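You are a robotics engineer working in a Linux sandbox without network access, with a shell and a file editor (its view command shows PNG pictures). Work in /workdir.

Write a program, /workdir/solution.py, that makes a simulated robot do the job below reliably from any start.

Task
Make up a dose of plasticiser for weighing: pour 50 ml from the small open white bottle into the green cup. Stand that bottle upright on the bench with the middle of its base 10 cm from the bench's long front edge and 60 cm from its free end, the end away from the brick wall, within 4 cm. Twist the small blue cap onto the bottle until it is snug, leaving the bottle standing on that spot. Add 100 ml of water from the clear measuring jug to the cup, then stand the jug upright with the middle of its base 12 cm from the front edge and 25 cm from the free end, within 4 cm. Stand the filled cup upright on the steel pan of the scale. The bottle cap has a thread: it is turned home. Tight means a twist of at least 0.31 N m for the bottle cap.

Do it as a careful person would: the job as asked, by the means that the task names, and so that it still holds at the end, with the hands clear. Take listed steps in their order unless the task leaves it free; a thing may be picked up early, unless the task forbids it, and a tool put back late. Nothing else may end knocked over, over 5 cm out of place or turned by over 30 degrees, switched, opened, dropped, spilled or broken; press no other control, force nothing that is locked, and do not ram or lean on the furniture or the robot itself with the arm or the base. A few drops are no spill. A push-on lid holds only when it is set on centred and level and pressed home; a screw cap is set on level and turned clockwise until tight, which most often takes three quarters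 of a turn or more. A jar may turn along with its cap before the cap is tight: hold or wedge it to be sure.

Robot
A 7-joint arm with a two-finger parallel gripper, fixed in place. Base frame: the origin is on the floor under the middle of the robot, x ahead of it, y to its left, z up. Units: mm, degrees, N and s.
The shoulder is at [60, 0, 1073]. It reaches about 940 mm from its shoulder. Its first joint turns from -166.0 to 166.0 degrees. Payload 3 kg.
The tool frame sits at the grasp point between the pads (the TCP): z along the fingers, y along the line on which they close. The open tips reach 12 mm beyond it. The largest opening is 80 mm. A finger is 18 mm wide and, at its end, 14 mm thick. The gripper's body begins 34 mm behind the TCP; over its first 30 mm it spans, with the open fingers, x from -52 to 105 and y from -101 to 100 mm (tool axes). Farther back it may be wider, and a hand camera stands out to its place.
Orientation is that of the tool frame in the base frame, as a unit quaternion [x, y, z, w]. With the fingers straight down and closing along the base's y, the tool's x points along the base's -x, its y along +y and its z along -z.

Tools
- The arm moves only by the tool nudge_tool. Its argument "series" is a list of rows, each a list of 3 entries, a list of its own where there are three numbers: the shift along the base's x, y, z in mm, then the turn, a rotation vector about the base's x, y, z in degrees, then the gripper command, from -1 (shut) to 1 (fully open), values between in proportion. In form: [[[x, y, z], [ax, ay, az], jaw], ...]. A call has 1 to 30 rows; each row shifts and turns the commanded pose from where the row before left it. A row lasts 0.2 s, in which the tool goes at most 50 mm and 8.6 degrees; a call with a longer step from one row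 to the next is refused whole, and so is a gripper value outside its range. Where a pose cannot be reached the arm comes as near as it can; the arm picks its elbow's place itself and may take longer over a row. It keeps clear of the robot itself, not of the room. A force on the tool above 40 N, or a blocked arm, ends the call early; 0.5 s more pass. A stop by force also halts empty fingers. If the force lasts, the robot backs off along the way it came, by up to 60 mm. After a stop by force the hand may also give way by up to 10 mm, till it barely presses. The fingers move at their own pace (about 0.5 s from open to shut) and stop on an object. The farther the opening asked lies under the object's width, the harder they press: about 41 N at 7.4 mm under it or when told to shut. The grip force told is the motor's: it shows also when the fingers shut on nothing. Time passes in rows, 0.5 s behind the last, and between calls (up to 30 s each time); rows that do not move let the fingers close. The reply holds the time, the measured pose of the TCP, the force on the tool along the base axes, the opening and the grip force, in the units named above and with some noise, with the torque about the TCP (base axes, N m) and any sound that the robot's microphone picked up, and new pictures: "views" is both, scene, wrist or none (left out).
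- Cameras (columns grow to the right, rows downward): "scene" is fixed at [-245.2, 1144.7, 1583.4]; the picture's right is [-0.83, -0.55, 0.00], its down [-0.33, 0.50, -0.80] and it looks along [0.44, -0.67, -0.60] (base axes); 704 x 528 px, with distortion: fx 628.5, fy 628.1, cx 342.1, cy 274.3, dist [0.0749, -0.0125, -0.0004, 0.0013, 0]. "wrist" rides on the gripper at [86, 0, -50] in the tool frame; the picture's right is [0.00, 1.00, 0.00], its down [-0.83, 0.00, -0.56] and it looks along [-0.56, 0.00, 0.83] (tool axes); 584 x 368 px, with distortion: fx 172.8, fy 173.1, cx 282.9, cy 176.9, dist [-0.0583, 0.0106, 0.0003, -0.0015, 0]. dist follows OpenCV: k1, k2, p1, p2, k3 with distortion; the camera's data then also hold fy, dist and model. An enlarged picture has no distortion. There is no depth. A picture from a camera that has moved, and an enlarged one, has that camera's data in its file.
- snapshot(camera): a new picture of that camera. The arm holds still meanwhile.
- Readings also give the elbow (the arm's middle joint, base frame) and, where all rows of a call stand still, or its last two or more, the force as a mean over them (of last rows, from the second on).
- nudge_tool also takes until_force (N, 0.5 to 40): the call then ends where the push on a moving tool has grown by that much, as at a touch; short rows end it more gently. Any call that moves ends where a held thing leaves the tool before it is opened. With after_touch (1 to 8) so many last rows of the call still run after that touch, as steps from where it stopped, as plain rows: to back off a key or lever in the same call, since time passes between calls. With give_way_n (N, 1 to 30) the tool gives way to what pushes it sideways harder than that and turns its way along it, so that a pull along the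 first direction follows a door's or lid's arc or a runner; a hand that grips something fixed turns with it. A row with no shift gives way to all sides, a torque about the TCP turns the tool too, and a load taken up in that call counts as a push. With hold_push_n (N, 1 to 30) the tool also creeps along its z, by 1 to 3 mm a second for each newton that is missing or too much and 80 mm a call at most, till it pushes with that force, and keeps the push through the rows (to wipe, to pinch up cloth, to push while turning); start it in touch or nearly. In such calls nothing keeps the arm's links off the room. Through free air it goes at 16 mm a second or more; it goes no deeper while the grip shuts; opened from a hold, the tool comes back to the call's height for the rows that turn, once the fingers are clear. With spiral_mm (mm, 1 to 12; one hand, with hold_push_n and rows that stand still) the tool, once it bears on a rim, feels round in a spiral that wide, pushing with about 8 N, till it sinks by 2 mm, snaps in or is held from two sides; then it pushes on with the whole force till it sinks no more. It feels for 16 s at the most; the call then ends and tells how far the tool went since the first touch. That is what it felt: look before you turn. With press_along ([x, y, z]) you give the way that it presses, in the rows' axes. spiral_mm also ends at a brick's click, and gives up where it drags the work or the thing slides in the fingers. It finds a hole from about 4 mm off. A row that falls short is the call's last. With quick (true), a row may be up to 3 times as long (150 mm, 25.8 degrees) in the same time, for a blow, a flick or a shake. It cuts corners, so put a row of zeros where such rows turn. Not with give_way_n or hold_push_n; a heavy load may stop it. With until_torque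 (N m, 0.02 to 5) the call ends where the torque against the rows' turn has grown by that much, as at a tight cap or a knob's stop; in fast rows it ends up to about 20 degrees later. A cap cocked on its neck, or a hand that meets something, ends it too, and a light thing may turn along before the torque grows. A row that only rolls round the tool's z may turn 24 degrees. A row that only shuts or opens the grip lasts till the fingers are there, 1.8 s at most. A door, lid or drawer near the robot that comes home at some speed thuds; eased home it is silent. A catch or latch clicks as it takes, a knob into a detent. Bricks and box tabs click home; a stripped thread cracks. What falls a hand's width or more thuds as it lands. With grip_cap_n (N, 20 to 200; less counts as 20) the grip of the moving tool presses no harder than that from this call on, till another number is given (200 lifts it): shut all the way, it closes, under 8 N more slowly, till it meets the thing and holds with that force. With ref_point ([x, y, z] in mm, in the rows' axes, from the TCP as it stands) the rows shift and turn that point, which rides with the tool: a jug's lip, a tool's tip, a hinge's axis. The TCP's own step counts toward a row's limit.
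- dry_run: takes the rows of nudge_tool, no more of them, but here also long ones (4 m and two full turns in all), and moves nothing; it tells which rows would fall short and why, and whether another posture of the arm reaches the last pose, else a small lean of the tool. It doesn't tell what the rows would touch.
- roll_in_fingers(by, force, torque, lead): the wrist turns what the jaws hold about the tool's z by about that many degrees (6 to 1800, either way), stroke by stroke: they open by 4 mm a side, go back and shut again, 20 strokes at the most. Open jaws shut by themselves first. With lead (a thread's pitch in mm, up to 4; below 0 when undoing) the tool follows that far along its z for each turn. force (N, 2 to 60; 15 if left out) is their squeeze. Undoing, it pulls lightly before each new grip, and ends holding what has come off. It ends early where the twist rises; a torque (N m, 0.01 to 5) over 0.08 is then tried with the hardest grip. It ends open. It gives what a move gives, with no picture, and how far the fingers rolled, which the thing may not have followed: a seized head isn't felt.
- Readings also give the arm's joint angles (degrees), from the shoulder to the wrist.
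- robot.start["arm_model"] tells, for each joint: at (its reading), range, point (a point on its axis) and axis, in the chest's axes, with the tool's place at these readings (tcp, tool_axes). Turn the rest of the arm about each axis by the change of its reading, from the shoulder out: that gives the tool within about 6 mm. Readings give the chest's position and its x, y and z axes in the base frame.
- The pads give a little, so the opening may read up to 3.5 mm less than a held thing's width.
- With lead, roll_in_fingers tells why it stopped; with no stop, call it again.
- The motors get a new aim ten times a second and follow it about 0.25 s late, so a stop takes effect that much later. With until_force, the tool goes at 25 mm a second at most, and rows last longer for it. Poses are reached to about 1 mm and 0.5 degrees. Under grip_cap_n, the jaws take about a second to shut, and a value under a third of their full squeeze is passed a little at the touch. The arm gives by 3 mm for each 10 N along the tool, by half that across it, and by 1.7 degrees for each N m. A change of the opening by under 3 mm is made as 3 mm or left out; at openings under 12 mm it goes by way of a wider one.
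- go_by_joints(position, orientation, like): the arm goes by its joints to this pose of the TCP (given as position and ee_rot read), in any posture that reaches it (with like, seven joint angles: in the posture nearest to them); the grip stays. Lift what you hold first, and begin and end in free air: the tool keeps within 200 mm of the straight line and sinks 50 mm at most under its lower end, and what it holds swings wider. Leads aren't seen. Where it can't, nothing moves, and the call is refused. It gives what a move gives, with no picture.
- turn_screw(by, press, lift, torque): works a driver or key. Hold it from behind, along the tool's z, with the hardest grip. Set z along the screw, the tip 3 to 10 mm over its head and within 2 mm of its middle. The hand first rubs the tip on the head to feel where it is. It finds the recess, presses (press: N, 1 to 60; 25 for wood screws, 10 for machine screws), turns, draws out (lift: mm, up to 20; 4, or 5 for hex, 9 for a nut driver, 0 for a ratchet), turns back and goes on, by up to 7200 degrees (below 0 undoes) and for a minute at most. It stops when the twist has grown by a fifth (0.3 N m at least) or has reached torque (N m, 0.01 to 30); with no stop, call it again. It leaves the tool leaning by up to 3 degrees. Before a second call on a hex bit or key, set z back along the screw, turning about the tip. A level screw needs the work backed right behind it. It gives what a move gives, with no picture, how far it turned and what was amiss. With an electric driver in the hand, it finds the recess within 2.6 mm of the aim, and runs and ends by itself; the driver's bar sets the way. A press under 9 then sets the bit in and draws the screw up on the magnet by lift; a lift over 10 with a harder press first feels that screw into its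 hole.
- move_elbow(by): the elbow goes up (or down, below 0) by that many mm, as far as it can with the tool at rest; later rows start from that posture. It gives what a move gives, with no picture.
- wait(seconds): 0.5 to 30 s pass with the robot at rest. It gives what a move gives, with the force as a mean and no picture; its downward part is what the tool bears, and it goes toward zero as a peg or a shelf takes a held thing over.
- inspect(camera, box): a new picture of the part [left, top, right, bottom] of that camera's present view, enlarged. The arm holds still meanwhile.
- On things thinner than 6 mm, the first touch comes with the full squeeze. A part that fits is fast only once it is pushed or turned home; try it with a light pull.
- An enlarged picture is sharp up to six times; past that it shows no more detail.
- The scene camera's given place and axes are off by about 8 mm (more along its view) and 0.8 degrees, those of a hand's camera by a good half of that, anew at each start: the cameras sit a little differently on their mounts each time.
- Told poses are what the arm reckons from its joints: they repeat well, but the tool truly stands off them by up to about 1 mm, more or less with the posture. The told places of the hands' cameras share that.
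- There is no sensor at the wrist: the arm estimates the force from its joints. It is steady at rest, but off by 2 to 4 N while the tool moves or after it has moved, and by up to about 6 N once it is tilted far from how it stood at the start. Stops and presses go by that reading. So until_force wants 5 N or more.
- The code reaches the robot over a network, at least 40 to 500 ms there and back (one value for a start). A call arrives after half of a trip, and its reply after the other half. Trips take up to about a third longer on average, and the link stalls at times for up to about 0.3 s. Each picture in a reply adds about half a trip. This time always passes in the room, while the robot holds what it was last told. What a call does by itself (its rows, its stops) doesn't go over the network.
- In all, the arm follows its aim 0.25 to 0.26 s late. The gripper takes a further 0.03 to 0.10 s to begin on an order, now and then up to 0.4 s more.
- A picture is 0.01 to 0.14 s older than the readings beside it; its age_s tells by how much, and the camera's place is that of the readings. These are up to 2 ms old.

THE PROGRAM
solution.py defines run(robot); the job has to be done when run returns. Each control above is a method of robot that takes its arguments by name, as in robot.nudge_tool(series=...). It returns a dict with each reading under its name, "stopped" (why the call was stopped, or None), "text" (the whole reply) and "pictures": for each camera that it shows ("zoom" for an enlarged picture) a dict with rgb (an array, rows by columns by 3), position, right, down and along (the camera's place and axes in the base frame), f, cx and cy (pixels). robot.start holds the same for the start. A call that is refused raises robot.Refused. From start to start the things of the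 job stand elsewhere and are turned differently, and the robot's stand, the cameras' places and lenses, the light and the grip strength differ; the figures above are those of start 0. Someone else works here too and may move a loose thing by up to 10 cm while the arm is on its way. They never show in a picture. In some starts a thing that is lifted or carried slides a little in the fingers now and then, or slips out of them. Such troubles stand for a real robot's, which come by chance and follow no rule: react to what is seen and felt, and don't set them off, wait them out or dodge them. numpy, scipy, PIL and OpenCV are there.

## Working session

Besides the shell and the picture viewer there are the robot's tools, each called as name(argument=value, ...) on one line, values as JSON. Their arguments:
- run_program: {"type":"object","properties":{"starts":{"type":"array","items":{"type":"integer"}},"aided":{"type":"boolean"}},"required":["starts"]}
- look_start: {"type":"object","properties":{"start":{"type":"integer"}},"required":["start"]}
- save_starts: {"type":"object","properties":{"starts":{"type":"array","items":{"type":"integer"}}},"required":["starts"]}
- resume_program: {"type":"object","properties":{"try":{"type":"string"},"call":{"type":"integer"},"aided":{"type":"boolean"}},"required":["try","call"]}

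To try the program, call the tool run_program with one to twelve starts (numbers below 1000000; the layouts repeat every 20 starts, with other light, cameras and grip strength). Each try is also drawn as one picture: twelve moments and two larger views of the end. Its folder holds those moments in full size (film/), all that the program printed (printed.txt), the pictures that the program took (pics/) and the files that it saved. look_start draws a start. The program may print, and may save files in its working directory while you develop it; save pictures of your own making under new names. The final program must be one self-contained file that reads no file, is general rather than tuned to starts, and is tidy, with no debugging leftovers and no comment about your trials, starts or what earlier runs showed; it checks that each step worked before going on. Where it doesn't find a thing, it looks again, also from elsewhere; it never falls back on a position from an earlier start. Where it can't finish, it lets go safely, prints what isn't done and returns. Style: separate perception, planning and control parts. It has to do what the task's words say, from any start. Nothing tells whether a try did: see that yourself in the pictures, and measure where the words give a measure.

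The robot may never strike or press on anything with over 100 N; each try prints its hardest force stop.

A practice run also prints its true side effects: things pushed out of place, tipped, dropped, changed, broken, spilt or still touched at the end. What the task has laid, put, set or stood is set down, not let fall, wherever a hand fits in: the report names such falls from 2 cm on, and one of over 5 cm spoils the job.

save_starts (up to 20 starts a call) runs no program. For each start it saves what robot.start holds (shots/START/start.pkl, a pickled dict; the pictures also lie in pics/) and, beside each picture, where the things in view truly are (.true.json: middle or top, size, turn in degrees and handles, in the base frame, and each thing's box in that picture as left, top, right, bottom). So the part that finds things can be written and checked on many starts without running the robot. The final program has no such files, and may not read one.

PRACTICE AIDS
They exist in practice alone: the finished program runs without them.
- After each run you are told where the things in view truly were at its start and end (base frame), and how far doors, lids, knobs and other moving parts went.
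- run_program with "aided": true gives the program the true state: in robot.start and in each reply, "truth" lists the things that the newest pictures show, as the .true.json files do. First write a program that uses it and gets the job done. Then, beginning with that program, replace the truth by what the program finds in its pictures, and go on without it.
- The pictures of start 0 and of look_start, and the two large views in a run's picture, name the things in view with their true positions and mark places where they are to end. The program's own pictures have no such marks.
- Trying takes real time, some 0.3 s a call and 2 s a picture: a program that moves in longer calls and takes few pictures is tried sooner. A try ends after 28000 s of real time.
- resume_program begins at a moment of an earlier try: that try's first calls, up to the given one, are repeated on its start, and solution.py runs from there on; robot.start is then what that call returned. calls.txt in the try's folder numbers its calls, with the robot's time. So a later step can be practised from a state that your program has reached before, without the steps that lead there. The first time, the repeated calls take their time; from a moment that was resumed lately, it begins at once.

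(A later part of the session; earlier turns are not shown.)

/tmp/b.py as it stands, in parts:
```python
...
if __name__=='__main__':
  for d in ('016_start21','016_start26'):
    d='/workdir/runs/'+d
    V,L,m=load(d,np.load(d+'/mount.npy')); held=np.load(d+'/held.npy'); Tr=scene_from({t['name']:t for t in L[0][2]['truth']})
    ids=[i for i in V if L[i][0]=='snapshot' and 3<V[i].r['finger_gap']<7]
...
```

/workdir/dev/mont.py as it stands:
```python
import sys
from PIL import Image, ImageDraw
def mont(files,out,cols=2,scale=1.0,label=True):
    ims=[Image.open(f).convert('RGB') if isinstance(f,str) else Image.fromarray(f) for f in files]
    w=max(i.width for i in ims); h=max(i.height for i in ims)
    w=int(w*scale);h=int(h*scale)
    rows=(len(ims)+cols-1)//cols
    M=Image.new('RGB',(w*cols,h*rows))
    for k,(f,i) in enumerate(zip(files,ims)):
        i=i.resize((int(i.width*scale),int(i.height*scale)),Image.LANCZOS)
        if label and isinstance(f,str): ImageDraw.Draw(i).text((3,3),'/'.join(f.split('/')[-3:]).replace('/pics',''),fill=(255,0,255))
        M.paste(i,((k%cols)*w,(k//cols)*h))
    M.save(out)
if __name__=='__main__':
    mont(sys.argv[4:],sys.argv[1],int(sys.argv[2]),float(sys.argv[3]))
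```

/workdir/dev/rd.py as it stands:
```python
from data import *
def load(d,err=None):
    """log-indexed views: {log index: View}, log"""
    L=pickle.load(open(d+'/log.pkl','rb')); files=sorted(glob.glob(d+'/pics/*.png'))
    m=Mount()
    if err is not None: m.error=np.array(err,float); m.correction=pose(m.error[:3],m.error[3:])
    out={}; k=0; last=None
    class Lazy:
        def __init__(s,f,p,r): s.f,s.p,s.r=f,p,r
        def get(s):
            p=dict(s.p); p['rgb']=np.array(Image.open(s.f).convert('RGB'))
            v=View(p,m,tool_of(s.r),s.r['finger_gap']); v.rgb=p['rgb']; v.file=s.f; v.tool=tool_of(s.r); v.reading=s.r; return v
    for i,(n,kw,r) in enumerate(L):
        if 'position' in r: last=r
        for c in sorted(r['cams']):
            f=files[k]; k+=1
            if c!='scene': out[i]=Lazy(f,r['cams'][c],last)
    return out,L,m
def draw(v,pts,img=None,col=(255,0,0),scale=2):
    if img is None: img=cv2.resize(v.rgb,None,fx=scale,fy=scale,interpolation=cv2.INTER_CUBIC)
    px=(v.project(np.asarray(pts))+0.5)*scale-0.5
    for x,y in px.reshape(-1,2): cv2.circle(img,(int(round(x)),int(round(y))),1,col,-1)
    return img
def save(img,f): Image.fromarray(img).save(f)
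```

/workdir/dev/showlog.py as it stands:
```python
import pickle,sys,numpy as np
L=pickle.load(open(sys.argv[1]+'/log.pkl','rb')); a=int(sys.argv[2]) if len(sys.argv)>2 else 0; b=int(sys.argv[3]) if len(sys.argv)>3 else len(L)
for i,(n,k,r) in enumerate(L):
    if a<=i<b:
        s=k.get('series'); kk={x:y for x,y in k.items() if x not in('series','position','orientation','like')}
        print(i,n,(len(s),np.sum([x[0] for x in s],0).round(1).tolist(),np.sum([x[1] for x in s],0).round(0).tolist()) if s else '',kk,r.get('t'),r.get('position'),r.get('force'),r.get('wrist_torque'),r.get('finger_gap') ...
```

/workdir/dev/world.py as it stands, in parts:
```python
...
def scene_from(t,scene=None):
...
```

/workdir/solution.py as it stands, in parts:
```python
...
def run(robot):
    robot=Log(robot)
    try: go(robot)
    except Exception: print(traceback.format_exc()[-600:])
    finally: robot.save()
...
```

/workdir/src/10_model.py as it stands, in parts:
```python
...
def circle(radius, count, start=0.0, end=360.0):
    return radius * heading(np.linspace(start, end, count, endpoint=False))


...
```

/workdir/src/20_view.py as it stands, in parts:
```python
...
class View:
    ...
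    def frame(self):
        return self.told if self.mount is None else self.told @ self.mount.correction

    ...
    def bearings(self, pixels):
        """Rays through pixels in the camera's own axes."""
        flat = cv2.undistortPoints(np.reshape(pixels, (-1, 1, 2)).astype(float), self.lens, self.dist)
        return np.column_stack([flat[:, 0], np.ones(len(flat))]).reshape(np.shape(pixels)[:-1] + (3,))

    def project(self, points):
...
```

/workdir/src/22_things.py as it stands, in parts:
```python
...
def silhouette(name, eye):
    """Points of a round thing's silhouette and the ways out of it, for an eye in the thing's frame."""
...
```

View /tmp/m.png

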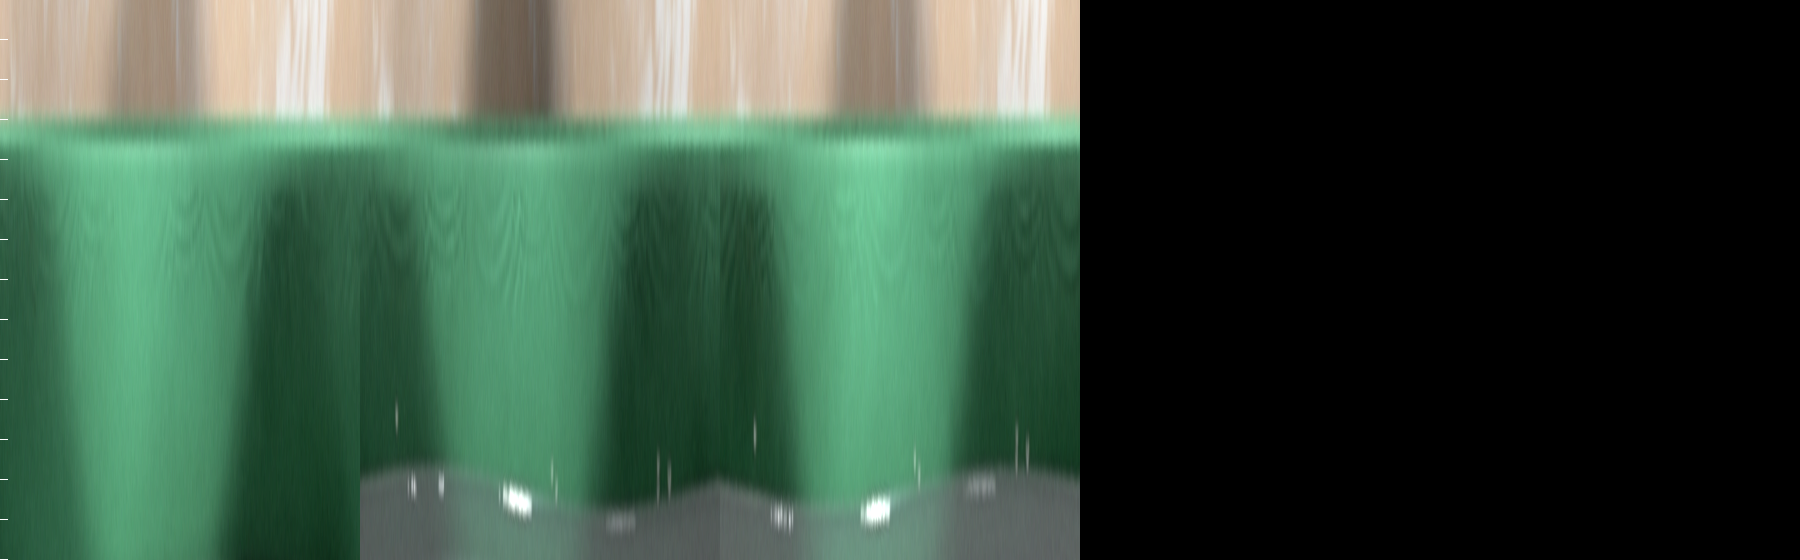

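```bash
cd /workdir; cat > /tmp/d.py <<'E'
from b import *
fs=[]
def edge_px(v,pts,tan,reach=10):
    a=v.project(pts); d=v.project(pts+tan*0.3)-a; d/=np.linalg.norm(d,axis=1,keepdims=True); n=np.stack([d[:,1],-d[:,0]],1)
    s=np.arange(-reach,reach,0.1); P=a[:,None]+s[None,:,None]*n[:,None]
    ch=map_coordinates(v.channels['green'],[P[...,1],P[...,0]],order=1,cval=np.nan)
    g=np.abs(np.nan_to_num(ch[:,20:]-ch[:,:-20])); w=np.maximum(g-0.6*g.max(1,keepdims=True),0)
    k=(w*s[10:-10]).sum(1)/(w.sum(1)+1e-9); return a+k[:,None]*n,g.max(1)>0.2
from scipy.optimize import least_squares
for d,i in (('016_start21',56),('016_start26',46),('016_start21',133)):
    d='/workdir/runs/'+d
    V,L,m=load(d,np.load(d+'/mount.npy')); Tr=scene_from({t['name']:t for t in L[0][2]['truth']})
    v=V[i].get(); c=Tr.foot['cup']
    p,o=silhouette('cup',v.eye-c); t=np.cross(UP,o); side=(p[:,2]>1)&(p[:,2]<84); t[side]=UP+0.153*o[side]
    px,ok=edge_px(v,p+c,t); rays=v.bearings(px)@v.frame[:3,:3].T
    def res(x):
        cx,cy,rb,r0,r1,hb=x; e=v.eye-c-[cx,cy,0]; out=[]
        s=np.linspace(200,420,4000)[:,None,None]; rr=rays/np.linalg.norm(rays,axis=1,keepdims=True); Q=e+s*rr; R=np.hypot(Q[...,0],Q[...,1]); Z=Q[...,2]
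        bead=np.hypot(R-(51.85-rb),Z-(85-hb)).min(0)-rb
        wall=np.maximum(R-(r0+(r1-r0)*Z/85),np.maximum(-Z,Z-84)).min(0)
        return np.where(p[:,2]>84,bead,wall)[ok]
    s=least_squares(lambda x:res(np.r_[x[:2],1.7,x[2:4],1.7]),[0,0,39,51],loss='soft_l1',f_scale=0.15,diff_step=1e-3,x_scale=1,method='trf'); 
    s=least_squares(lambda x:res(np.r_[x[:2]-10,1.7,x[2:4],1.7]),[10,10,39,51],loss='soft_l1',f_scale=0.15,diff_step=3e-3); 
    print(i,s.x,np.std(s.fun)); print(np.column_stack([p[ok,2],s.fun]).round(1).T)
    img=draw(v,p+c); 
    for x,y in px[ok]: cv2.circle(img,(int(2*x+1),int(2*y+1)),1,(255,255,0),-1)
    save(img,f'/tmp/k{i}.png'); fs.append(f'/tmp/k{i}.png')
import subprocess; subprocess.run(['python3','/workdir/dev/mont.py','/tmp/m.png','2','0.8']+fs[:2])
E
cd /tmp; python3 d.py
```

```text
56 [11.8  10.74 37.99 52.49] 0.12959948187567208
[[85.  85.  85.  85.  85.  85.  85.  85.  85.  85.  85.  85.  85.  85.  85.  85.  85.  85.  85.  85.  85.  85.  85.  85.  85.  85.  85.  85.  85.  85.  85.  85.  85.  85.  85.  85.  85.  85.  85.
  85.  85.  85.  85.  85.  85.  85.  85.  85.  85.  85.  85.  85.  85.  85.  66.1 70.8 75.6 80.3 66.1 70.8 75.6 80.3]
 [ 0.2  0.1  0.1  0.1  0.   0.   0.1  0.  -0.   0.  -0.  -0.   0.  -0.  -0.   0.  -0.   0.   0.1  0.1  0.1  0.2  0.1  0.2  0.2  0.2  0.1  0.2  0.1  0.1  0.2  0.1  0.2  0.4  0.3  0.3  0.3  0.4  0.6
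   0.4  0.1  0.2  0.1  0.2  0.3  0.2  0.2  0.3  0.2  0.2  0.3  0.2  0.2  0.2 -0.1  0.1  0.1  0.   0.  -0.  -0.1 -0.1]]
46 [11.37 10.43 38.63 52.58] 0.20832776293456984
[[85.  85.  85.  85.  85.  85.  85.  85.  85.  85.  85.  85.  85.  85.  85.  85.  85.  85.  85.  85.  85.  85.  85.  85.  85.  85.  85.  85.  85.  85.  85.  85.  85.  85.  85.  85.  85.  85.  85.
  85.  85.  85.  85.  85.  85.  85.  85.  85.  85.  85.  85.  85.  85.  85.  85.  66.1 70.8 75.6 80.3 66.1 70.8 75.6 80.3]
 [ 0.2  0.2  0.1  0.1  0.1  0.   0.1  0.1 -0.   0.   0.  -0.  -0.  -0.  -0.   0.   0.1  0.   0.1  0.1  0.1  0.1  0.1  0.2  0.2  0.2  0.2  0.2  0.2  0.2  0.2  0.2  0.3  0.4  0.4  0.3  0.5  0.3  0.5
   0.7  1.2  0.6  0.3  0.4  0.3  0.3  0.4  0.3  0.3  0.4  0.3  0.3  0.3  0.2  0.2 -0.1 -0.   0.1  0.   0.1  0.  -0.  -0.1]]
133 [11.81 10.42 38.03 52.5 ] 0.12825649884819812
[[85.  85.  85.  85.  85.  85.  85.  85.  85.  85.  85.  85.  85.  85.  85.  85.  85.  85.  85.  85.  85.  85.  85.  85.  85.  85.  85.  85.  85.  85.  85.  85.  85.  85.  85.  85.  85.  85.  85.
  85.  85.  85.  85.  85.  85.  85.  85.  85.  85.  85.  85.  85.  85.  85.  66.1 70.8 75.6 80.3 66.1 70.8 75.6 80.3]
 [ 0.2  0.1  0.1  0.2  0.   0.   0.1 -0.  -0.   0.1 -0.  -0.   0.   0.  -0.   0.  -0.   0.   0.1  0.1  0.   0.1  0.1  0.1  0.2  0.1  0.1  0.2  0.1  0.   0.1  0.1  0.2  0.3  0.3  0.3  0.3  0.4  0.6
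   0.4  0.2  0.2  0.1  0.2  0.3  0.2  0.2  0.3  0.2  0.2  0.3  0.2  0.2  0.2 -0.   0.1  0.1  0.   0.  -0.  -0.1 -0.1]]
```

View /tmp/m.png

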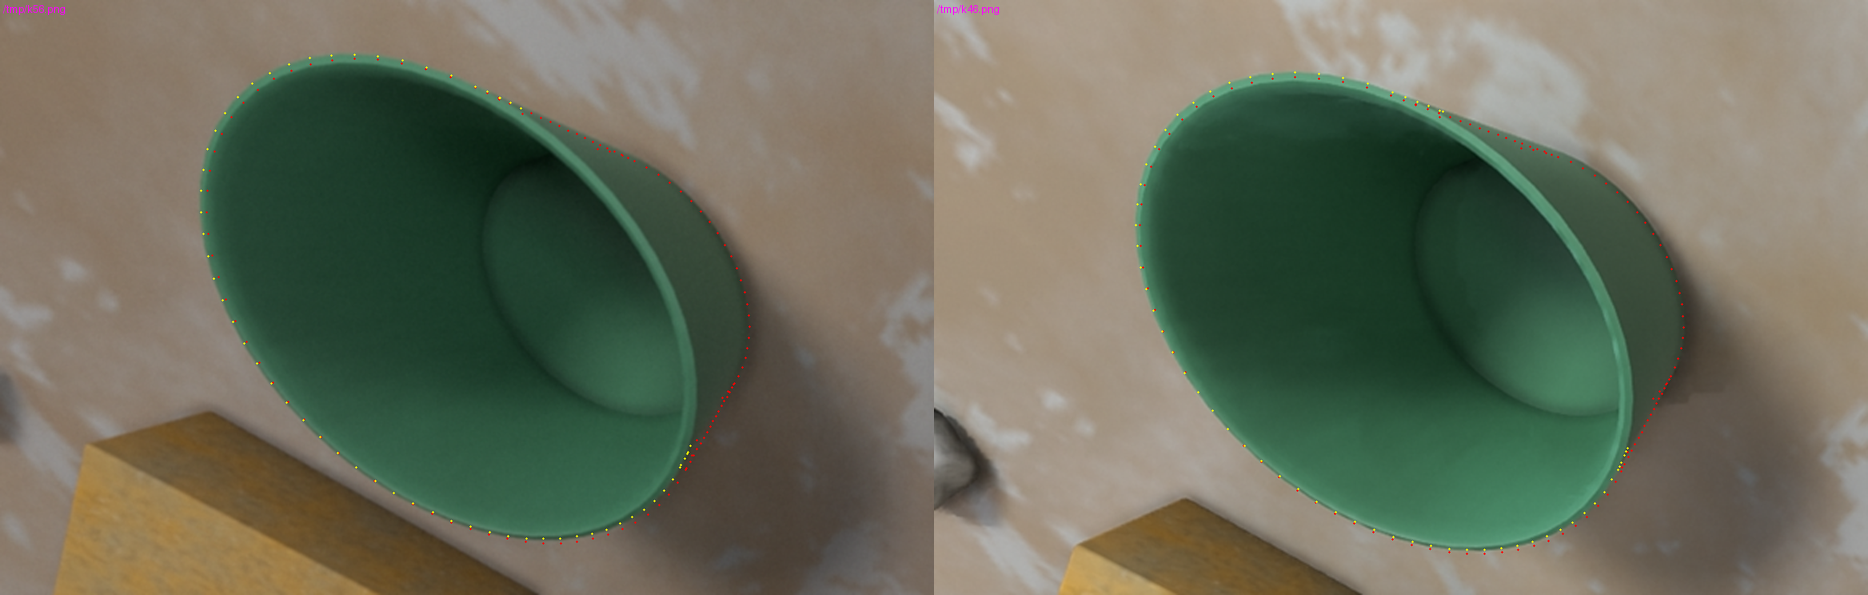

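```bash
cd /workdir; ls runs/011_start5 runs/010_start5 runs/009_start5; cat runs/011_start5/printed.txt | cut -c1-220 | tail -60; cat runs/011_start5/solution.py 2>/dev/null | tail -60
```

```text
runs/009_start5:
calls.txt
film
film.png
log.pkl
pics
printed.txt
solution.py

runs/010_start5:
calls.txt
film
film.png
log.pkl
pics
printed.txt
solution.py

runs/011_start5:
calls.txt
film
film.png
log.pkl
pics
printed.txt
solution.py
D 1 -37.96 [-0.03, -0.18, 0.38] [0.0, 0.6, 33.6] [([550.0, 444.0, 1010.0], 90.0)] [([550.0, 444.0, 932.0], 1.0)] 1014.6 
D 1 -39.41 [-0.05, -0.27, 0.42] [0.0, 1.0, 33.0] [([550.0, 444.0, 1010.0], 89.0)] [([550.0, 444.0, 932.0], -1.0)] 1014.6 
D 1 -40.86 [-0.06, -0.19, 0.35] [-0.2, 1.4, 32.9] [([550.0, 444.0, 1010.0], 87.0)] [([550.0, 444.0, 932.0], -2.0)] 1014.6 
D 1 -42.31 [-0.09, -0.16, 0.35] [-0.3, 1.4, 32.9] [([550.0, 444.0, 1010.0], 86.0)] [([550.0, 444.0, 932.0], -4.0)] 1014.6 
D 1 -43.95 [-0.11, -0.24, 0.35] [0.0, 1.5, 32.8] [([550.0, 443.0, 1010.0], 84.0)] [([550.0, 443.0, 932.0], -5.0)] 1014.6 
D 1 -45.65 [-0.08, -0.17, 0.06] [1.6, 2.8, 32.5] [([550.0, 443.0, 1010.0], 83.0)] [([550.0, 443.0, 932.0], -7.0)] 1014.6 
D 1 -46.93 [-0.19, -0.11, 0.37] [0.8, -0.3, 32.8] [([550.0, 443.0, 1010.0], 81.0)] [([550.0, 443.0, 932.0], -8.0)] 1014.6 
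push 996.2 [549.7, 443.6, 1014.6] 32.8 0.37 -78.4 [([550.0, 443.0, 1010.0], 81.0)] [([550.0, 443.0, 932.0], -8.0)]  []
loosened [549.3, 444.2, 1014.6] 34.7 -0.4 -105.4 [([550.0, 444.0, 1010.0], 110.0)] [([550.0, 444.0, 932.0], 20.0)]  []
push 996.2 [549.3, 444.2, 1014.6] 34.7 -0.4 -105.4 [([550.0, 444.0, 1010.0], 110.0)] [([550.0, 444.0, 932.0], 20.0)]  []
D 2 -18.53 [0.11, 0.07, 0.09] [0.4, 0.3, 35.0] [([550.0, 444.0, 1010.0], 110.0)] [([550.0, 444.0, 932.0], 20.0)] 1014.6 
D 2 -20.04 [0.32, -0.04, 0.2] [0.0, -0.7, 35.4] [([550.0, 444.0, 1010.0], 108.0)] [([550.0, 444.0, 932.0], 19.0)] 1014.6 
D 2 -21.43 [0.17, -0.01, 0.34] [0.6, 1.7, 33.8] [([550.0, 444.0, 1010.0], 107.0)] [([550.0, 444.0, 932.0], 17.0)] 1014.6 
D 2 -22.85 [0.16, 0.06, 0.25] [-0.6, 1.1, 35.0] [([550.0, 444.0, 1010.0], 105.0)] [([550.0, 444.0, 932.0], 16.0)] 1014.6 
D 2 -24.38 [0.06, -0.09, 0.28] [-0.7, 1.3, 34.3] [([550.0, 444.0, 1010.0], 104.0)] [([550.0, 444.0, 932.0], 14.0)] 1014.6 
D 2 -25.77 [0.12, -0.08, 0.26] [-0.3, 2.0, 33.9] [([550.0, 444.0, 1010.0], 102.0)] [([550.0, 444.0, 932.0], 13.0)] 1014.6 
D 2 -27.44 [0.1, -0.1, 0.25] [-0.2, 1.4, 34.3] [([550.0, 444.0, 1010.0], 101.0)] [([550.0, 444.0, 932.0], 11.0)] 1014.6 
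D 2 -28.83 [0.17, -0.18, 0.34] [-0.1, 1.8, 34.6] [([550.0, 444.0, 1010.0], 99.0)] [([550.0, 444.0, 932.0], 10.0)] 1014.6 
D 2 -30.27 [0.13, -0.05, 0.36] [0.4, 0.3, 34.9] [([550.0, 444.0, 1010.0], 98.0)] [([550.0, 444.0, 932.0], 8.0)] 1014.5 
D 2 -31.8 [0.06, -0.36, 0.34] [-0.1, 1.2, 34.2] [([550.0, 444.0, 1010.0], 96.0)] [([550.0, 444.0, 932.0], 7.0)] 1014.5 
D 2 -33.25 [-0.04, -0.16, 0.42] [0.2, 1.0, 34.2] [([550.0, 444.0, 1010.0], 95.0)] [([550.0, 444.0, 932.0], 5.0)] 1014.5 
D 2 -34.92 [-0.06, 0.0, 0.4] [0.2, 2.0, 34.5] [([550.0, 444.0, 1010.0], 93.0)] [([550.0, 444.0, 932.0], 4.0)] 1014.5 
D 2 -36.47 [0.1, -0.07, 0.32] [0.3, 0.6, 34.0] [([550.0, 444.0, 1010.0], 92.0)] [([550.0, 444.0, 932.0], 2.0)] 1014.5 
D 2 -38.07 [-0.04, -0.22, 0.26] [0.2, 1.3, 33.7] [([550.0, 444.0, 1010.0], 90.0)] [([550.0, 444.0, 932.0], 1.0)] 1014.5 
D 2 -39.63 [-0.07, -0.13, 0.21] [0.4, 1.7, 34.1] [([550.0, 444.0, 1010.0], 89.0)] [([550.0, 444.0, 932.0], -1.0)] 1014.5 
D 2 -40.86 [0.01, -0.28, 0.27] [0.0, 1.0, 33.2] [([550.0, 443.0, 1010.0], 87.0)] [([550.0, 443.0, 932.0], -2.0)] 1014.5 
D 2 -42.56 [0.1, -0.26, 0.39] [0.0, 1.0, 33.5] [([551.0, 443.0, 1010.0], 86.0)] [([551.0, 443.0, 932.0], -4.0)] 1014.5 
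D 2 -43.8 [-0.03, -0.34, 0.23] [1.5, 0.2, 33.1] [([551.0, 443.0, 1010.0], 84.0)] [([551.0, 443.0, 932.0], -5.0)] 1014.5 
D 2 -45.54 [-0.04, -0.3, 0.33] [1.6, -0.5, 33.2] [([551.0, 443.0, 1010.0], 83.0)] [([551.0, 443.0, 932.0], -7.0)] 1014.5 
D 2 -47.14 [0.06, -0.1, 0.2] [1.5, -0.6, 33.4] [([550.0, 443.0, 1010.0], 81.0)] [([550.0, 443.0, 932.0], -8.0)] 1014.5 
D 2 -48.67 [0.02, -0.3, 0.26] [1.6, 0.3, 33.4] [([550.0, 443.0, 1010.0], 80.0)] [([550.0, 443.0, 932.0], -10.0)] 1014.5 
D 2 -49.7 [0.02, -0.23, 0.23] [0.7, 2.0, 33.2] [([550.0, 443.0, 1010.0], 79.0)] [([550.0, 443.0, 932.0], -11.0)] 1014.5 
push 996.2 [549.7, 443.3, 1014.5] 33.2 0.23 -75.9 [([550.0, 443.0, 1010.0], 79.0)] [([550.0, 443.0, 932.0], -11.0)]  []
loosened [549.5, 443.9, 1014.4] 34.1 -0.33 -102.1 [([550.0, 444.0, 1010.0], 107.0)] [([550.0, 444.0, 932.0], 17.0)]  []
push 996.2 [549.5, 443.9, 1014.4] 34.1 -0.33 -102.1 [([550.0, 444.0, 1010.0], 107.0)] [([550.0, 444.0, 932.0], 17.0)]  []
D 3 -21.68 [0.04, 0.01, 0.18] [-0.2, 2.1, 34.2] [([550.0, 444.0, 1010.0], 107.0)] [([550.0, 444.0, 932.0], 17.0)] 1014.4 
D 3 -22.85 [0.01, 0.07, 0.36] [-0.1, 1.7, 34.1] [([550.0, 444.0, 1010.0], 105.0)] [([550.0, 444.0, 932.0], 16.0)] 1014.4 
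D 3 -24.35 [-0.03, 0.07, 0.21] [-0.2, 1.5, 34.6] [([550.0, 444.0, 1010.0], 104.0)] [([550.0, 444.0, 932.0], 14.0)] 1014.4 
D 3 -25.88 [0.1, -0.17, 0.28] [-1.0, 3.0, 34.7] [([550.0, 444.0, 1010.0], 102.0)] [([550.0, 444.0, 932.0], 13.0)] 1014.4 
D 3 -27.3 [0.13, 0.03, 0.33] [-0.4, 2.8, 35.1] [([550.0, 444.0, 1010.0], 101.0)] [([550.0, 444.0, 932.0], 11.0)] 1014.4 
D 3 -28.83 [0.19, -0.18, 0.3] [-1.3, 2.4, 34.8] [([550.0, 444.0, 1010.0], 100.0)] [([550.0, 444.0, 932.0], 10.0)] 1014.4 
D 3 -30.27 [0.06, -0.14, 0.3] [-0.5, 2.7, 34.3] [([550.0, 444.0, 1010.0], 98.0)] [([550.0, 444.0, 932.0], 9.0)] 1014.4 
D 3 -31.69 [0.05, -0.02, 0.34] [-0.7, 2.2, 34.5] [([550.0, 444.0, 1010.0], 97.0)] [([550.0, 444.0, 932.0], 7.0)] 1014.4 
D 3 -33.36 [0.11, -0.15, 0.27] [-0.1, 2.5, 34.5] [([550.0, 444.0, 1010.0], 95.0)] [([550.0, 444.0, 932.0], 6.0)] 1014.4 
D 3 -35.06 [0.07, -0.14, 0.17] [-0.5, 1.2, 34.6] [([550.0, 444.0, 1010.0], 93.0)] [([550.0, 444.0, 932.0], 4.0)] 1014.4 
D 3 -36.62 [-0.04, -0.34, 0.21] [-0.8, 1.1, 34.6] [([550.0, 444.0, 1010.0], 92.0)] [([550.0, 444.0, 932.0], 2.0)] 1014.4 
D 3 -37.82 [0.14, -0.14, 0.26] [-0.3, 0.8, 33.9] [([550.0, 444.0, 1010.0], 91.0)] [([550.0, 444.0, 932.0], 1.0)] 1014.4 
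D 3 -39.27 [0.1, -0.08, 0.28] [0.0, 0.4, 34.3] [([550.0, 444.0, 1010.0], 89.0)] [([550.0, 444.0, 932.0], 0.0)] 1014.4 
D 3 -40.75 [0.15, -0.14, 0.19] [0.3, 0.0, 33.9] [([550.0, 444.0, 1010.0], 88.0)] [([550.0, 444.0, 932.0], -2.0)] 1014.6 
D 3 -42.31 [0.12, -0.15, 0.1] [0.1, 0.8, 33.0] [([550.0, 444.0, 1010.0], 86.0)] [([550.0, 444.0, 932.0], -3.0)] 1014.6 
D 3 -44.05 [-0.26, -0.13, 0.13] [1.2, 2.9, 31.6] [([550.0, 443.0, 1010.0], 84.0)] [([550.0, 444.0, 932.0], -5.0)] 1014.5 
D 3 -45.54 [-0.03, -0.12, 0.18] [1.6, 4.0, 32.4] [([550.0, 443.0, 1010.0], 83.0)] [([550.0, 443.0, 932.0], -7.0)] 1014.5 
D 3 -47.03 [-0.06, -0.47, 0.4] [-1.6, 1.9, 33.4] [([551.0, 443.0, 1010.0], 81.0)] [([551.0, 443.0, 932.0], -8.0)] 1014.5 
D 3 -48.57 [-0.04, -0.41, 0.33] [0.1, 0.3, 33.3] [([551.0, 443.0, 1010.0], 80.0)] [([551.0, 443.0, 932.0], -10.0)] 1014.6 
D 3 -50.06 [-0.18, -0.4, 0.25] [0.4, 0.3, 33.2] [([550.0, 443.0, 1010.0], 78.0)] [([550.0, 443.0, 932.0], -11.0)] 1014.6 
D 3 -51.18 [-0.07, -0.39, 0.3] [-0.6, 1.2, 33.1] [([550.0, 443.0, 1010.0], 77.0)] [([550.0, 443.0, 932.0], -12.0)] 1014.6 
D 3 -52.72 [-0.06, -0.44, 0.28] [-0.7, 1.3, 33.5] [([550.0, 443.0, 1010.0], 76.0)] [([550.0, 443.0, 932.0], -14.0)] 1014.6 
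push 996.2 [549.5, 443.3, 1014.6] 33.5 0.28 -72.7 [([550.0, 443.0, 1010.0], 76.0)] [([550.0, 443.0, 932.0], -14.0)]  []
loosened [549.7, 443.6, 1014.6] 34.3 -0.15 -99.6 [([551.0, 444.0, 1010.0], 104.0)] [([551.0, 444.0, 932.0], 14.0)]  []
relax [547.7, 441.1, 1015.1] 2.1 -0.02 -100.6 [([548.0, 441.0, 1011.0], 105.0)] [([548.0, 440.0, 933.0], 15.0)]  []
import sys
sys.path.insert(0,'/workdir/dev')
from world import *
from base import Log, brief
np.set_printoptions(precision=2,suppress=True)
def run(robot):
    robot=Log(robot)
    try: go(robot)
    finally: robot.save()
def T(r,n): return [(t['centre'],t['yaw']) for t in r.get('truth',[]) if t['name']==n]
def go(robot):
    a=Arm(robot)
    def say(x):
        r=a.reading; print(x,r['position'],r['force'][2],r['wrist_torque'][2],r['joint angles'][6],T(r,'bottle cap'),T(r,'plasticiser bottle'),(r['stopped'] or '')[:30],[l for l in r['text'].split('\n') if 'sound' in l])
    def twist(n,step,drop=0.,**k):
        p=a.aim[:3,3]
        return a.send(np.stack([pose(p-drop*m/n*UP)@pose(turn=[0,0,-step*m])@pose(-p)@a.aim for m in range(1,n+1)]),**k)
    def push(F):
        for i in range(6):
            d=np.clip((F-a.reading['force'][2])*0.5,-12,12)
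            if abs(d)<0.6: break
            a.send(np.stack([pose(-d*UP)@a.aim]*2))
        say(f'push {a.aim[2,3]:.1f}')
    def regrip():
        z=a.reading['position'][2]
        a.shift((z-a.aim[2,3])*UP); a.grip(52.); a.shift(10*UP); a.aim=a.tool; n=int((a.reading['joint angles'][6]+150)/20); twist(n,-20)
        for th in range(10):
            twist(2,.75); say(f'free {th}')
        a.glide(pose(np.r_[a.reading['position'][:2],z]-a.aim[:3,3])@a.aim); a.grip(0.); say('regrip')
    a.shift(-6*UP,10); a.shift(-6*UP,10); push(12)
    twist(17,14.5,4.5,views='wrist'); say('run')
    regrip()
    rows=[]
    for rep in range(4):
        push(35)
        for i in range(22):
            twist(2,0.75,views='wrist'); r=a.reading
            print('D',rep,round(bearing(a.tool[:3,0]),2),r['wrist_torque'],r['force'],T(r,'bottle cap'),T(r,'plasticiser bottle'),r['position'][2],(r['stopped'] or '')[:40])
            if r['stopped'] or r['force'][2]<31: push(35)
        push(33)
        twist(12,-2.5,views='wrist'); say('loosened')
    z=a.reading['position'][2]
    a.shift((z-a.aim[2,3])*UP); say('relax'); a.grip(52.); a.shift(50*UP)
```

```bash
cd /workdir; python3 dev/showlog.py runs/011_start5 | cut -c1-200 | tail -70;  python3 dev/showlog.py runs/008_start5 | cut -c1-200 | sed -n '1,200p' | grep -n inspect | head -20
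```

```text
51 nudge_tool (2, [0.0, 0.0, 0.0], [0.0, 0.0, -2.0]) {'views': 'wrist'} 90.7 [548.6, 443.1, 1015.3] [-0.5, -0.3, 34.3] [-0.29, -0.04, 0.25] 36.5 
52 nudge_tool (2, [0.0, 0.0, 0.0], [0.0, 0.0, -2.0]) {'views': 'wrist'} 91.9 [548.7, 443.6, 1015.1] [-0.4, -0.1, 34.2] [-0.25, -0.11, 0.27] 36.5 
53 nudge_tool (2, [0.0, 0.0, 0.0], [0.0, 0.0, -2.0]) {'views': 'wrist'} 93.2 [549.0, 443.8, 1015.1] [-0.5, -0.5, 33.8] [-0.09, -0.02, 0.4] 36.5 
54 nudge_tool (2, [0.0, 0.0, 0.0], [0.0, 0.0, -2.0]) {'views': 'wrist'} 94.4 [548.8, 443.5, 1014.8] [1.1, 0.6, 34.1] [0.15, -0.07, 0.32] 36.5 
55 nudge_tool (2, [0.0, 0.0, 0.0], [0.0, 0.0, -2.0]) {'views': 'wrist'} 95.7 [548.7, 443.7, 1014.7] [0.4, -0.1, 34.5] [0.28, -0.22, 0.36] 36.5 
56 nudge_tool (2, [0.0, 0.0, 0.0], [0.0, 0.0, -2.0]) {'views': 'wrist'} 96.9 [548.7, 443.7, 1014.7] [0.5, -0.1, 34.2] [0.12, -0.06, 0.37] 36.5 
57 nudge_tool (2, [0.0, 0.0, 0.0], [0.0, 0.0, -2.0]) {'views': 'wrist'} 98.1 [548.6, 443.8, 1014.7] [1.0, 0.1, 34.0] [0.24, -0.04, 0.46] 36.5 
58 nudge_tool (2, [0.0, 0.0, 0.0], [0.0, 0.0, -2.0]) {'views': 'wrist'} 99.4 [548.6, 443.8, 1014.7] [1.5, 0.5, 33.5] [0.04, 0.08, 0.32] 36.5 
59 nudge_tool (2, [0.0, 0.0, 0.0], [0.0, 0.0, -2.0]) {'views': 'wrist'} 100.7 [548.8, 443.7, 1014.7] [0.8, 2.6, 33.1] [-0.11, -0.16, 0.29] 36.5 
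60 nudge_tool (2, [0.0, 0.0, 0.0], [0.0, 0.0, -2.0]) {'views': 'wrist'} 101.9 [549.0, 443.7, 1014.7] [0.6, 2.8, 32.4] [-0.14, 0.0, 0.25] 36.5 
61 nudge_tool (2, [0.0, 0.0, 0.0], [0.0, 0.0, -2.0]) {'views': 'wrist'} 103.2 [549.1, 444.0, 1014.6] [0.4, -0.3, 33.9] [-0.06, -0.11, 0.25] 36.5 
62 nudge_tool (2, [0.0, 0.0, 0.0], [0.0, 0.0, -2.0]) {'views': 'wrist'} 104.4 [549.1, 443.9, 1014.6] [0.8, 0.4, 32.8] [-0.05, -0.07, 0.38] 36.5 
63 nudge_tool (2, [0.0, 0.0, 0.0], [0.0, 0.0, -2.0]) {'views': 'wrist'} 105.6 [549.1, 443.8, 1014.6] [0.5, 1.2, 32.9] [-0.17, -0.06, 0.4] 36.5 
64 nudge_tool (2, [0.0, 0.0, 0.0], [0.0, 0.0, -2.0]) {'views': 'wrist'} 106.8 [549.1, 443.9, 1014.6] [0.0, 0.6, 33.6] [-0.03, -0.18, 0.38] 36.5 
65 nudge_tool (2, [0.0, 0.0, 0.0], [0.0, 0.0, -2.0]) {'views': 'wrist'} 108.1 [549.1, 443.9, 1014.6] [0.0, 1.0, 33.0] [-0.05, -0.27, 0.42] 36.5 
66 nudge_tool (2, [0.0, 0.0, 0.0], [0.0, 0.0, -2.0]) {'views': 'wrist'} 109.3 [549.2, 443.9, 1014.6] [-0.2, 1.4, 32.9] [-0.06, -0.19, 0.35] 36.5 
67 nudge_tool (2, [0.0, 0.0, 0.0], [0.0, 0.0, -2.0]) {'views': 'wrist'} 110.5 [549.3, 444.0, 1014.6] [-0.3, 1.4, 32.9] [-0.09, -0.16, 0.35] 36.5 
68 nudge_tool (2, [0.0, 0.0, 0.0], [0.0, 0.0, -2.0]) {'views': 'wrist'} 111.7 [549.7, 443.9, 1014.6] [0.0, 1.5, 32.8] [-0.11, -0.24, 0.35] 36.5 
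69 nudge_tool (2, [0.0, 0.0, 0.0], [0.0, 0.0, -2.0]) {'views': 'wrist'} 113.0 [549.7, 443.5, 1014.6] [1.6, 2.8, 32.5] [-0.08, -0.17, 0.06] 36.5 
70 nudge_tool (2, [0.0, 0.0, 0.0], [0.0, 0.0, -2.0]) {'views': 'wrist'} 114.2 [549.7, 443.6, 1014.6] [0.8, -0.3, 32.8] [-0.19, -0.11, 0.37] 36.5 
71 nudge_tool (12, [0.0, 0.0, 0.0], [0.0, 0.0, 30.0]) {'views': 'wrist'} 117.4 [549.3, 444.2, 1014.6] [1.0, 0.5, 34.7] [0.34, 0.18, -0.4] 36.5 
72 nudge_tool (2, [0.0, 0.0, 0.0], [0.0, 0.0, -2.0]) {'views': 'wrist'} 118.7 [549.4, 444.2, 1014.6] [0.4, 0.3, 35.0] [0.11, 0.07, 0.09] 36.5 
73 nudge_tool (2, [0.0, 0.0, 0.0], [0.0, 0.0, -2.0]) {'views': 'wrist'} 119.9 [549.3, 444.3, 1014.6] [0.0, -0.7, 35.4] [0.32, -0.04, 0.2] 36.5 
74 nudge_tool (2, [0.0, 0.0, 0.0], [0.0, 0.0, -2.0]) {'views': 'wrist'} 121.1 [549.0, 444.2, 1014.6] [0.6, 1.7, 33.8] [0.17, -0.01, 0.34] 36.5 
75 nudge_tool (2, [0.0, 0.0, 0.0], [0.0, 0.0, -2.0]) {'views': 'wrist'} 122.4 [549.1, 444.2, 1014.6] [-0.6, 1.1, 35.0] [0.16, 0.06, 0.25] 36.5 
76 nudge_tool (2, [0.0, 0.0, 0.0], [0.0, 0.0, -2.0]) {'views': 'wrist'} 123.6 [549.1, 444.5, 1014.6] [-0.7, 1.3, 34.3] [0.06, -0.09, 0.28] 36.5 
77 nudge_tool (2, [0.0, 0.0, 0.0], [0.0, 0.0, -2.0]) {'views': 'wrist'} 124.9 [549.2, 444.4, 1014.6] [-0.3, 2.0, 33.9] [0.12, -0.08, 0.26] 36.5 
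78 nudge_tool (2, [0.0, 0.0, 0.0], [0.0, 0.0, -2.0]) {'views': 'wrist'} 126.1 [549.0, 444.4, 1014.6] [-0.2, 1.4, 34.3] [0.1, -0.1, 0.25] 36.5 
79 nudge_tool (2, [0.0, 0.0, 0.0], [0.0, 0.0, -2.0]) {'views': 'wrist'} 127.3 [549.3, 444.5, 1014.6] [-0.1, 1.8, 34.6] [0.17, -0.18, 0.34] 36.5 
80 nudge_tool (2, [0.0, 0.0, 0.0], [0.0, 0.0, -2.0]) {'views': 'wrist'} 128.6 [549.4, 444.5, 1014.5] [0.4, 0.3, 34.9] [0.13, -0.05, 0.36] 36.5 
81 nudge_tool (2, [0.0, 0.0, 0.0], [0.0, 0.0, -2.0]) {'views': 'wrist'} 129.8 [549.4, 444.3, 1014.5] [-0.1, 1.2, 34.2] [0.06, -0.36, 0.34] 36.5 
82 nudge_tool (2, [0.0, 0.0, 0.0], [0.0, 0.0, -2.0]) {'views': 'wrist'} 131.1 [549.3, 444.3, 1014.5] [0.2, 1.0, 34.2] [-0.04, -0.16, 0.42] 36.5 
83 nudge_tool (2, [0.0, 0.0, 0.0], [0.0, 0.0, -2.0]) {'views': 'wrist'} 132.3 [549.4, 444.3, 1014.5] [0.2, 2.0, 34.5] [-0.06, 0.0, 0.4] 36.5 
84 nudge_tool (2, [0.0, 0.0, 0.0], [0.0, 0.0, -2.0]) {'views': 'wrist'} 133.5 [549.3, 444.4, 1014.5] [0.3, 0.6, 34.0] [0.1, -0.07, 0.32] 36.5 
85 nudge_tool (2, [0.0, 0.0, 0.0], [0.0, 0.0, -2.0]) {'views': 'wrist'} 134.8 [549.4, 444.3, 1014.5] [0.2, 1.3, 33.7] [-0.04, -0.22, 0.26] 36.5 
86 nudge_tool (2, [0.0, 0.0, 0.0], [0.0, 0.0, -2.0]) {'views': 'wrist'} 136.0 [549.5, 444.0, 1014.5] [0.4, 1.7, 34.1] [-0.07, -0.13, 0.21] 36.5 
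87 nudge_tool (2, [0.0, 0.0, 0.0], [0.0, 0.0, -2.0]) {'views': 'wrist'} 137.2 [549.6, 444.0, 1014.5] [0.0, 1.0, 33.2] [0.01, -0.28, 0.27] 36.5 
88 nudge_tool (2, [0.0, 0.0, 0.0], [0.0, 0.0, -2.0]) {'views': 'wrist'} 138.4 [550.1, 443.5, 1014.5] [0.0, 1.0, 33.5] [0.1, -0.26, 0.39] 36.5 
89 nudge_tool (2, [0.0, 0.0, 0.0], [0.0, 0.0, -2.0]) {'views': 'wrist'} 139.7 [550.2, 443.1, 1014.5] [1.5, 0.2, 33.1] [-0.03, -0.34, 0.23] 36.5 
90 nudge_tool (2, [0.0, 0.0, 0.0], [0.0, 0.0, -2.0]) {'views': 'wrist'} 140.9 [550.0, 443.3, 1014.5] [1.6, -0.5, 33.2] [-0.04, -0.3, 0.33] 36.5 
91 nudge_tool (2, [0.0, 0.0, 0.0], [0.0, 0.0, -2.0]) {'views': 'wrist'} 142.2 [549.7, 443.4, 1014.5] [1.5, -0.6, 33.4] [0.06, -0.1, 0.2] 36.5 
92 nudge_tool (2, [0.0, 0.0, 0.0], [0.0, 0.0, -2.0]) {'views': 'wrist'} 143.4 [549.6, 443.3, 1014.5] [1.6, 0.3, 33.4] [0.02, -0.3, 0.26] 36.5 
93 nudge_tool (2, [0.0, 0.0, 0.0], [0.0, 0.0, -2.0]) {'views': 'wrist'} 144.6 [549.7, 443.3, 1014.5] [0.7, 2.0, 33.2] [0.02, -0.23, 0.23] 36.5 
94 nudge_tool (12, [0.0, 0.0, 0.0], [0.0, 0.0, 30.0]) {'views': 'wrist'} 147.9 [549.5, 443.9, 1014.4] [-0.2, 3.2, 34.1] [0.04, 0.08, -0.33] 36.5 
95 nudge_tool (2, [0.0, 0.0, 0.0], [0.0, 0.0, -2.0]) {'views': 'wrist'} 149.1 [549.5, 444.0, 1014.4] [-0.2, 2.1, 34.2] [0.04, 0.01, 0.18] 36.5 
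96 nudge_tool (2, [0.0, 0.0, 0.0], [0.0, 0.0, -2.0]) {'views': 'wrist'} 150.3 [549.4, 443.9, 1014.4] [-0.1, 1.7, 34.1] [0.01, 0.07, 0.36] 36.5 
97 nudge_tool (2, [0.0, 0.0, 0.0], [0.0, 0.0, -2.0]) {'views': 'wrist'} 151.6 [549.2, 444.0, 1014.4] [-0.2, 1.5, 34.6] [-0.03, 0.07, 0.21] 36.5 
98 nudge_tool (2, [0.0, 0.0, 0.0], [0.0, 0.0, -2.0]) {'views': 'wrist'} 152.8 [549.2, 444.1, 1014.4] [-1.0, 3.0, 34.7] [0.1, -0.17, 0.28] 36.5 
99 nudge_tool (2, [0.0, 0.0, 0.0], [0.0, 0.0, -2.0]) {'views': 'wrist'} 154.1 [549.2, 444.1, 1014.4] [-0.4, 2.8, 35.1] [0.13, 0.03, 0.33] 36.5 
100 nudge_tool (2, [0.0, 0.0, 0.0], [0.0, 0.0, -2.0]) {'views': 'wrist'} 155.3 [549.2, 444.3, 1014.4] [-1.3, 2.4, 34.8] [0.19, -0.18, 0.3] 36.5 
101 nudge_tool (2, [0.0, 0.0, 0.0], [0.0, 0.0, -2.0]) {'views': 'wrist'} 156.5 [549.3, 444.2, 1014.4] [-0.5, 2.7, 34.3] [0.06, -0.14, 0.3] 36.5 
102 nudge_tool (2, [0.0, 0.0, 0.0], [0.0, 0.0, -2.0]) {'views': 'wrist'} 157.8 [549.4, 444.4, 1014.4] [-0.7, 2.2, 34.5] [0.05, -0.02, 0.34] 36.5 
103 nudge_tool (2, [0.0, 0.0, 0.0], [0.0, 0.0, -2.0]) {'views': 'wrist'} 159.0 [549.5, 444.3, 1014.4] [-0.1, 2.5, 34.5] [0.11, -0.15, 0.27] 36.5 
104 nudge_tool (2, [0.0, 0.0, 0.0], [0.0, 0.0, -2.0]) {'views': 'wrist'} 160.4 [549.5, 444.2, 1014.4] [-0.5, 1.2, 34.6] [0.07, -0.14, 0.17] 36.5 
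105 nudge_tool (2, [0.0, 0.0, 0.0], [0.0, 0.0, -2.0]) {'views': 'wrist'} 161.7 [549.4, 444.1, 1014.4] [-0.8, 1.1, 34.6] [-0.04, -0.34, 0.21] 36.5 
106 nudge_tool (2, [0.0, 0.0, 0.0], [0.0, 0.0, -2.0]) {'views': 'wrist'} 162.9 [549.4, 444.2, 1014.4] [-0.3, 0.8, 33.9] [0.14, -0.14, 0.26] 36.5 
107 nudge_tool (2, [0.0, 0.0, 0.0], [0.0, 0.0, -2.0]) {'views': 'wrist'} 164.2 [549.4, 444.2, 1014.4] [0.0, 0.4, 34.3] [0.1, -0.08, 0.28] 36.5 
108 nudge_tool (2, [0.0, 0.0, 0.0], [0.0, 0.0, -2.0]) {'views': 'wrist'} 165.4 [549.1, 444.4, 1014.6] [0.3, 0.0, 33.9] [0.15, -0.14, 0.19] 36.5 
109 nudge_tool (2, [0.0, 0.0, 0.0], [0.0, 0.0, -2.0]) {'views': 'wrist'} 166.6 [549.3, 444.2, 1014.6] [0.1, 0.8, 33.0] [0.12, -0.15, 0.1] 36.5 
110 nudge_tool (2, [0.0, 0.0, 0.0], [0.0, 0.0, -2.0]) {'views': 'wrist'} 167.8 [549.4, 443.6, 1014.5] [1.2, 2.9, 31.6] [-0.26, -0.13, 0.13] 36.5 
111 nudge_tool (2, [0.0, 0.0, 0.0], [0.0, 0.0, -2.0]) {'views': 'wrist'} 169.1 [549.4, 443.5, 1014.5] [1.6, 4.0, 32.4] [-0.03, -0.12, 0.18] 36.5 
112 nudge_tool (2, [0.0, 0.0, 0.0], [0.0, 0.0, -2.0]) {'views': 'wrist'} 170.3 [549.9, 443.5, 1014.5] [-1.6, 1.9, 33.4] [-0.06, -0.47, 0.4] 36.5 
113 nudge_tool (2, [0.0, 0.0, 0.0], [0.0, 0.0, -2.0]) {'views': 'wrist'} 171.6 [549.9, 443.5, 1014.6] [0.1, 0.3, 33.3] [-0.04, -0.41, 0.33] 36.5 
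114 nudge_tool (2, [0.0, 0.0, 0.0], [0.0, 0.0, -2.0]) {'views': 'wrist'} 172.8 [549.7, 443.3, 1014.6] [0.4, 0.3, 33.2] [-0.18, -0.4, 0.25] 36.5 
115 nudge_tool (2, [0.0, 0.0, 0.0], [0.0, 0.0, -2.0]) {'views': 'wrist'} 174.0 [549.6, 443.3, 1014.6] [-0.6, 1.2, 33.1] [-0.07, -0.39, 0.3] 36.5 
116 nudge_tool (2, [0.0, 0.0, 0.0], [0.0, 0.0, -2.0]) {'views': 'wrist'} 175.2 [549.5, 443.3, 1014.6] [-0.7, 1.3, 33.5] [-0.06, -0.44, 0.28] 36.5 
117 nudge_tool (12, [0.0, 0.0, 0.0], [0.0, 0.0, 30.0]) {'views': 'wrist'} 178.5 [549.7, 443.6, 1014.6] [0.6, 0.5, 34.3] [0.35, -0.03, -0.15] 36.5 
118 nudge_tool (1, [0.0, 0.0, 18.4], [0.0, 0.0, 0.0]) {} 179.5 [547.7, 441.1, 1015.1] [0.2, 0.7, 2.1] [0.14, -0.24, -0.02] 36.5 
119 nudge_tool (2, [0.0, 0.0, 0.0], [0.0, 0.0, 0.0]) {} 180.9 [547.9, 441.3, 1014.4] [-0.6, 0.8, 1.1] [0.04, -0.18, 0.03] 51.5 
120 nudge_tool (5, [0.0, 0.0, 50.0], [0.0, 0.0, 0.0]) {} 182.6 [548.0, 440.5, 1064.9] [-1.7, 2.3, 0.1] [-0.07, -0.27, 0.04] 51.5 
```

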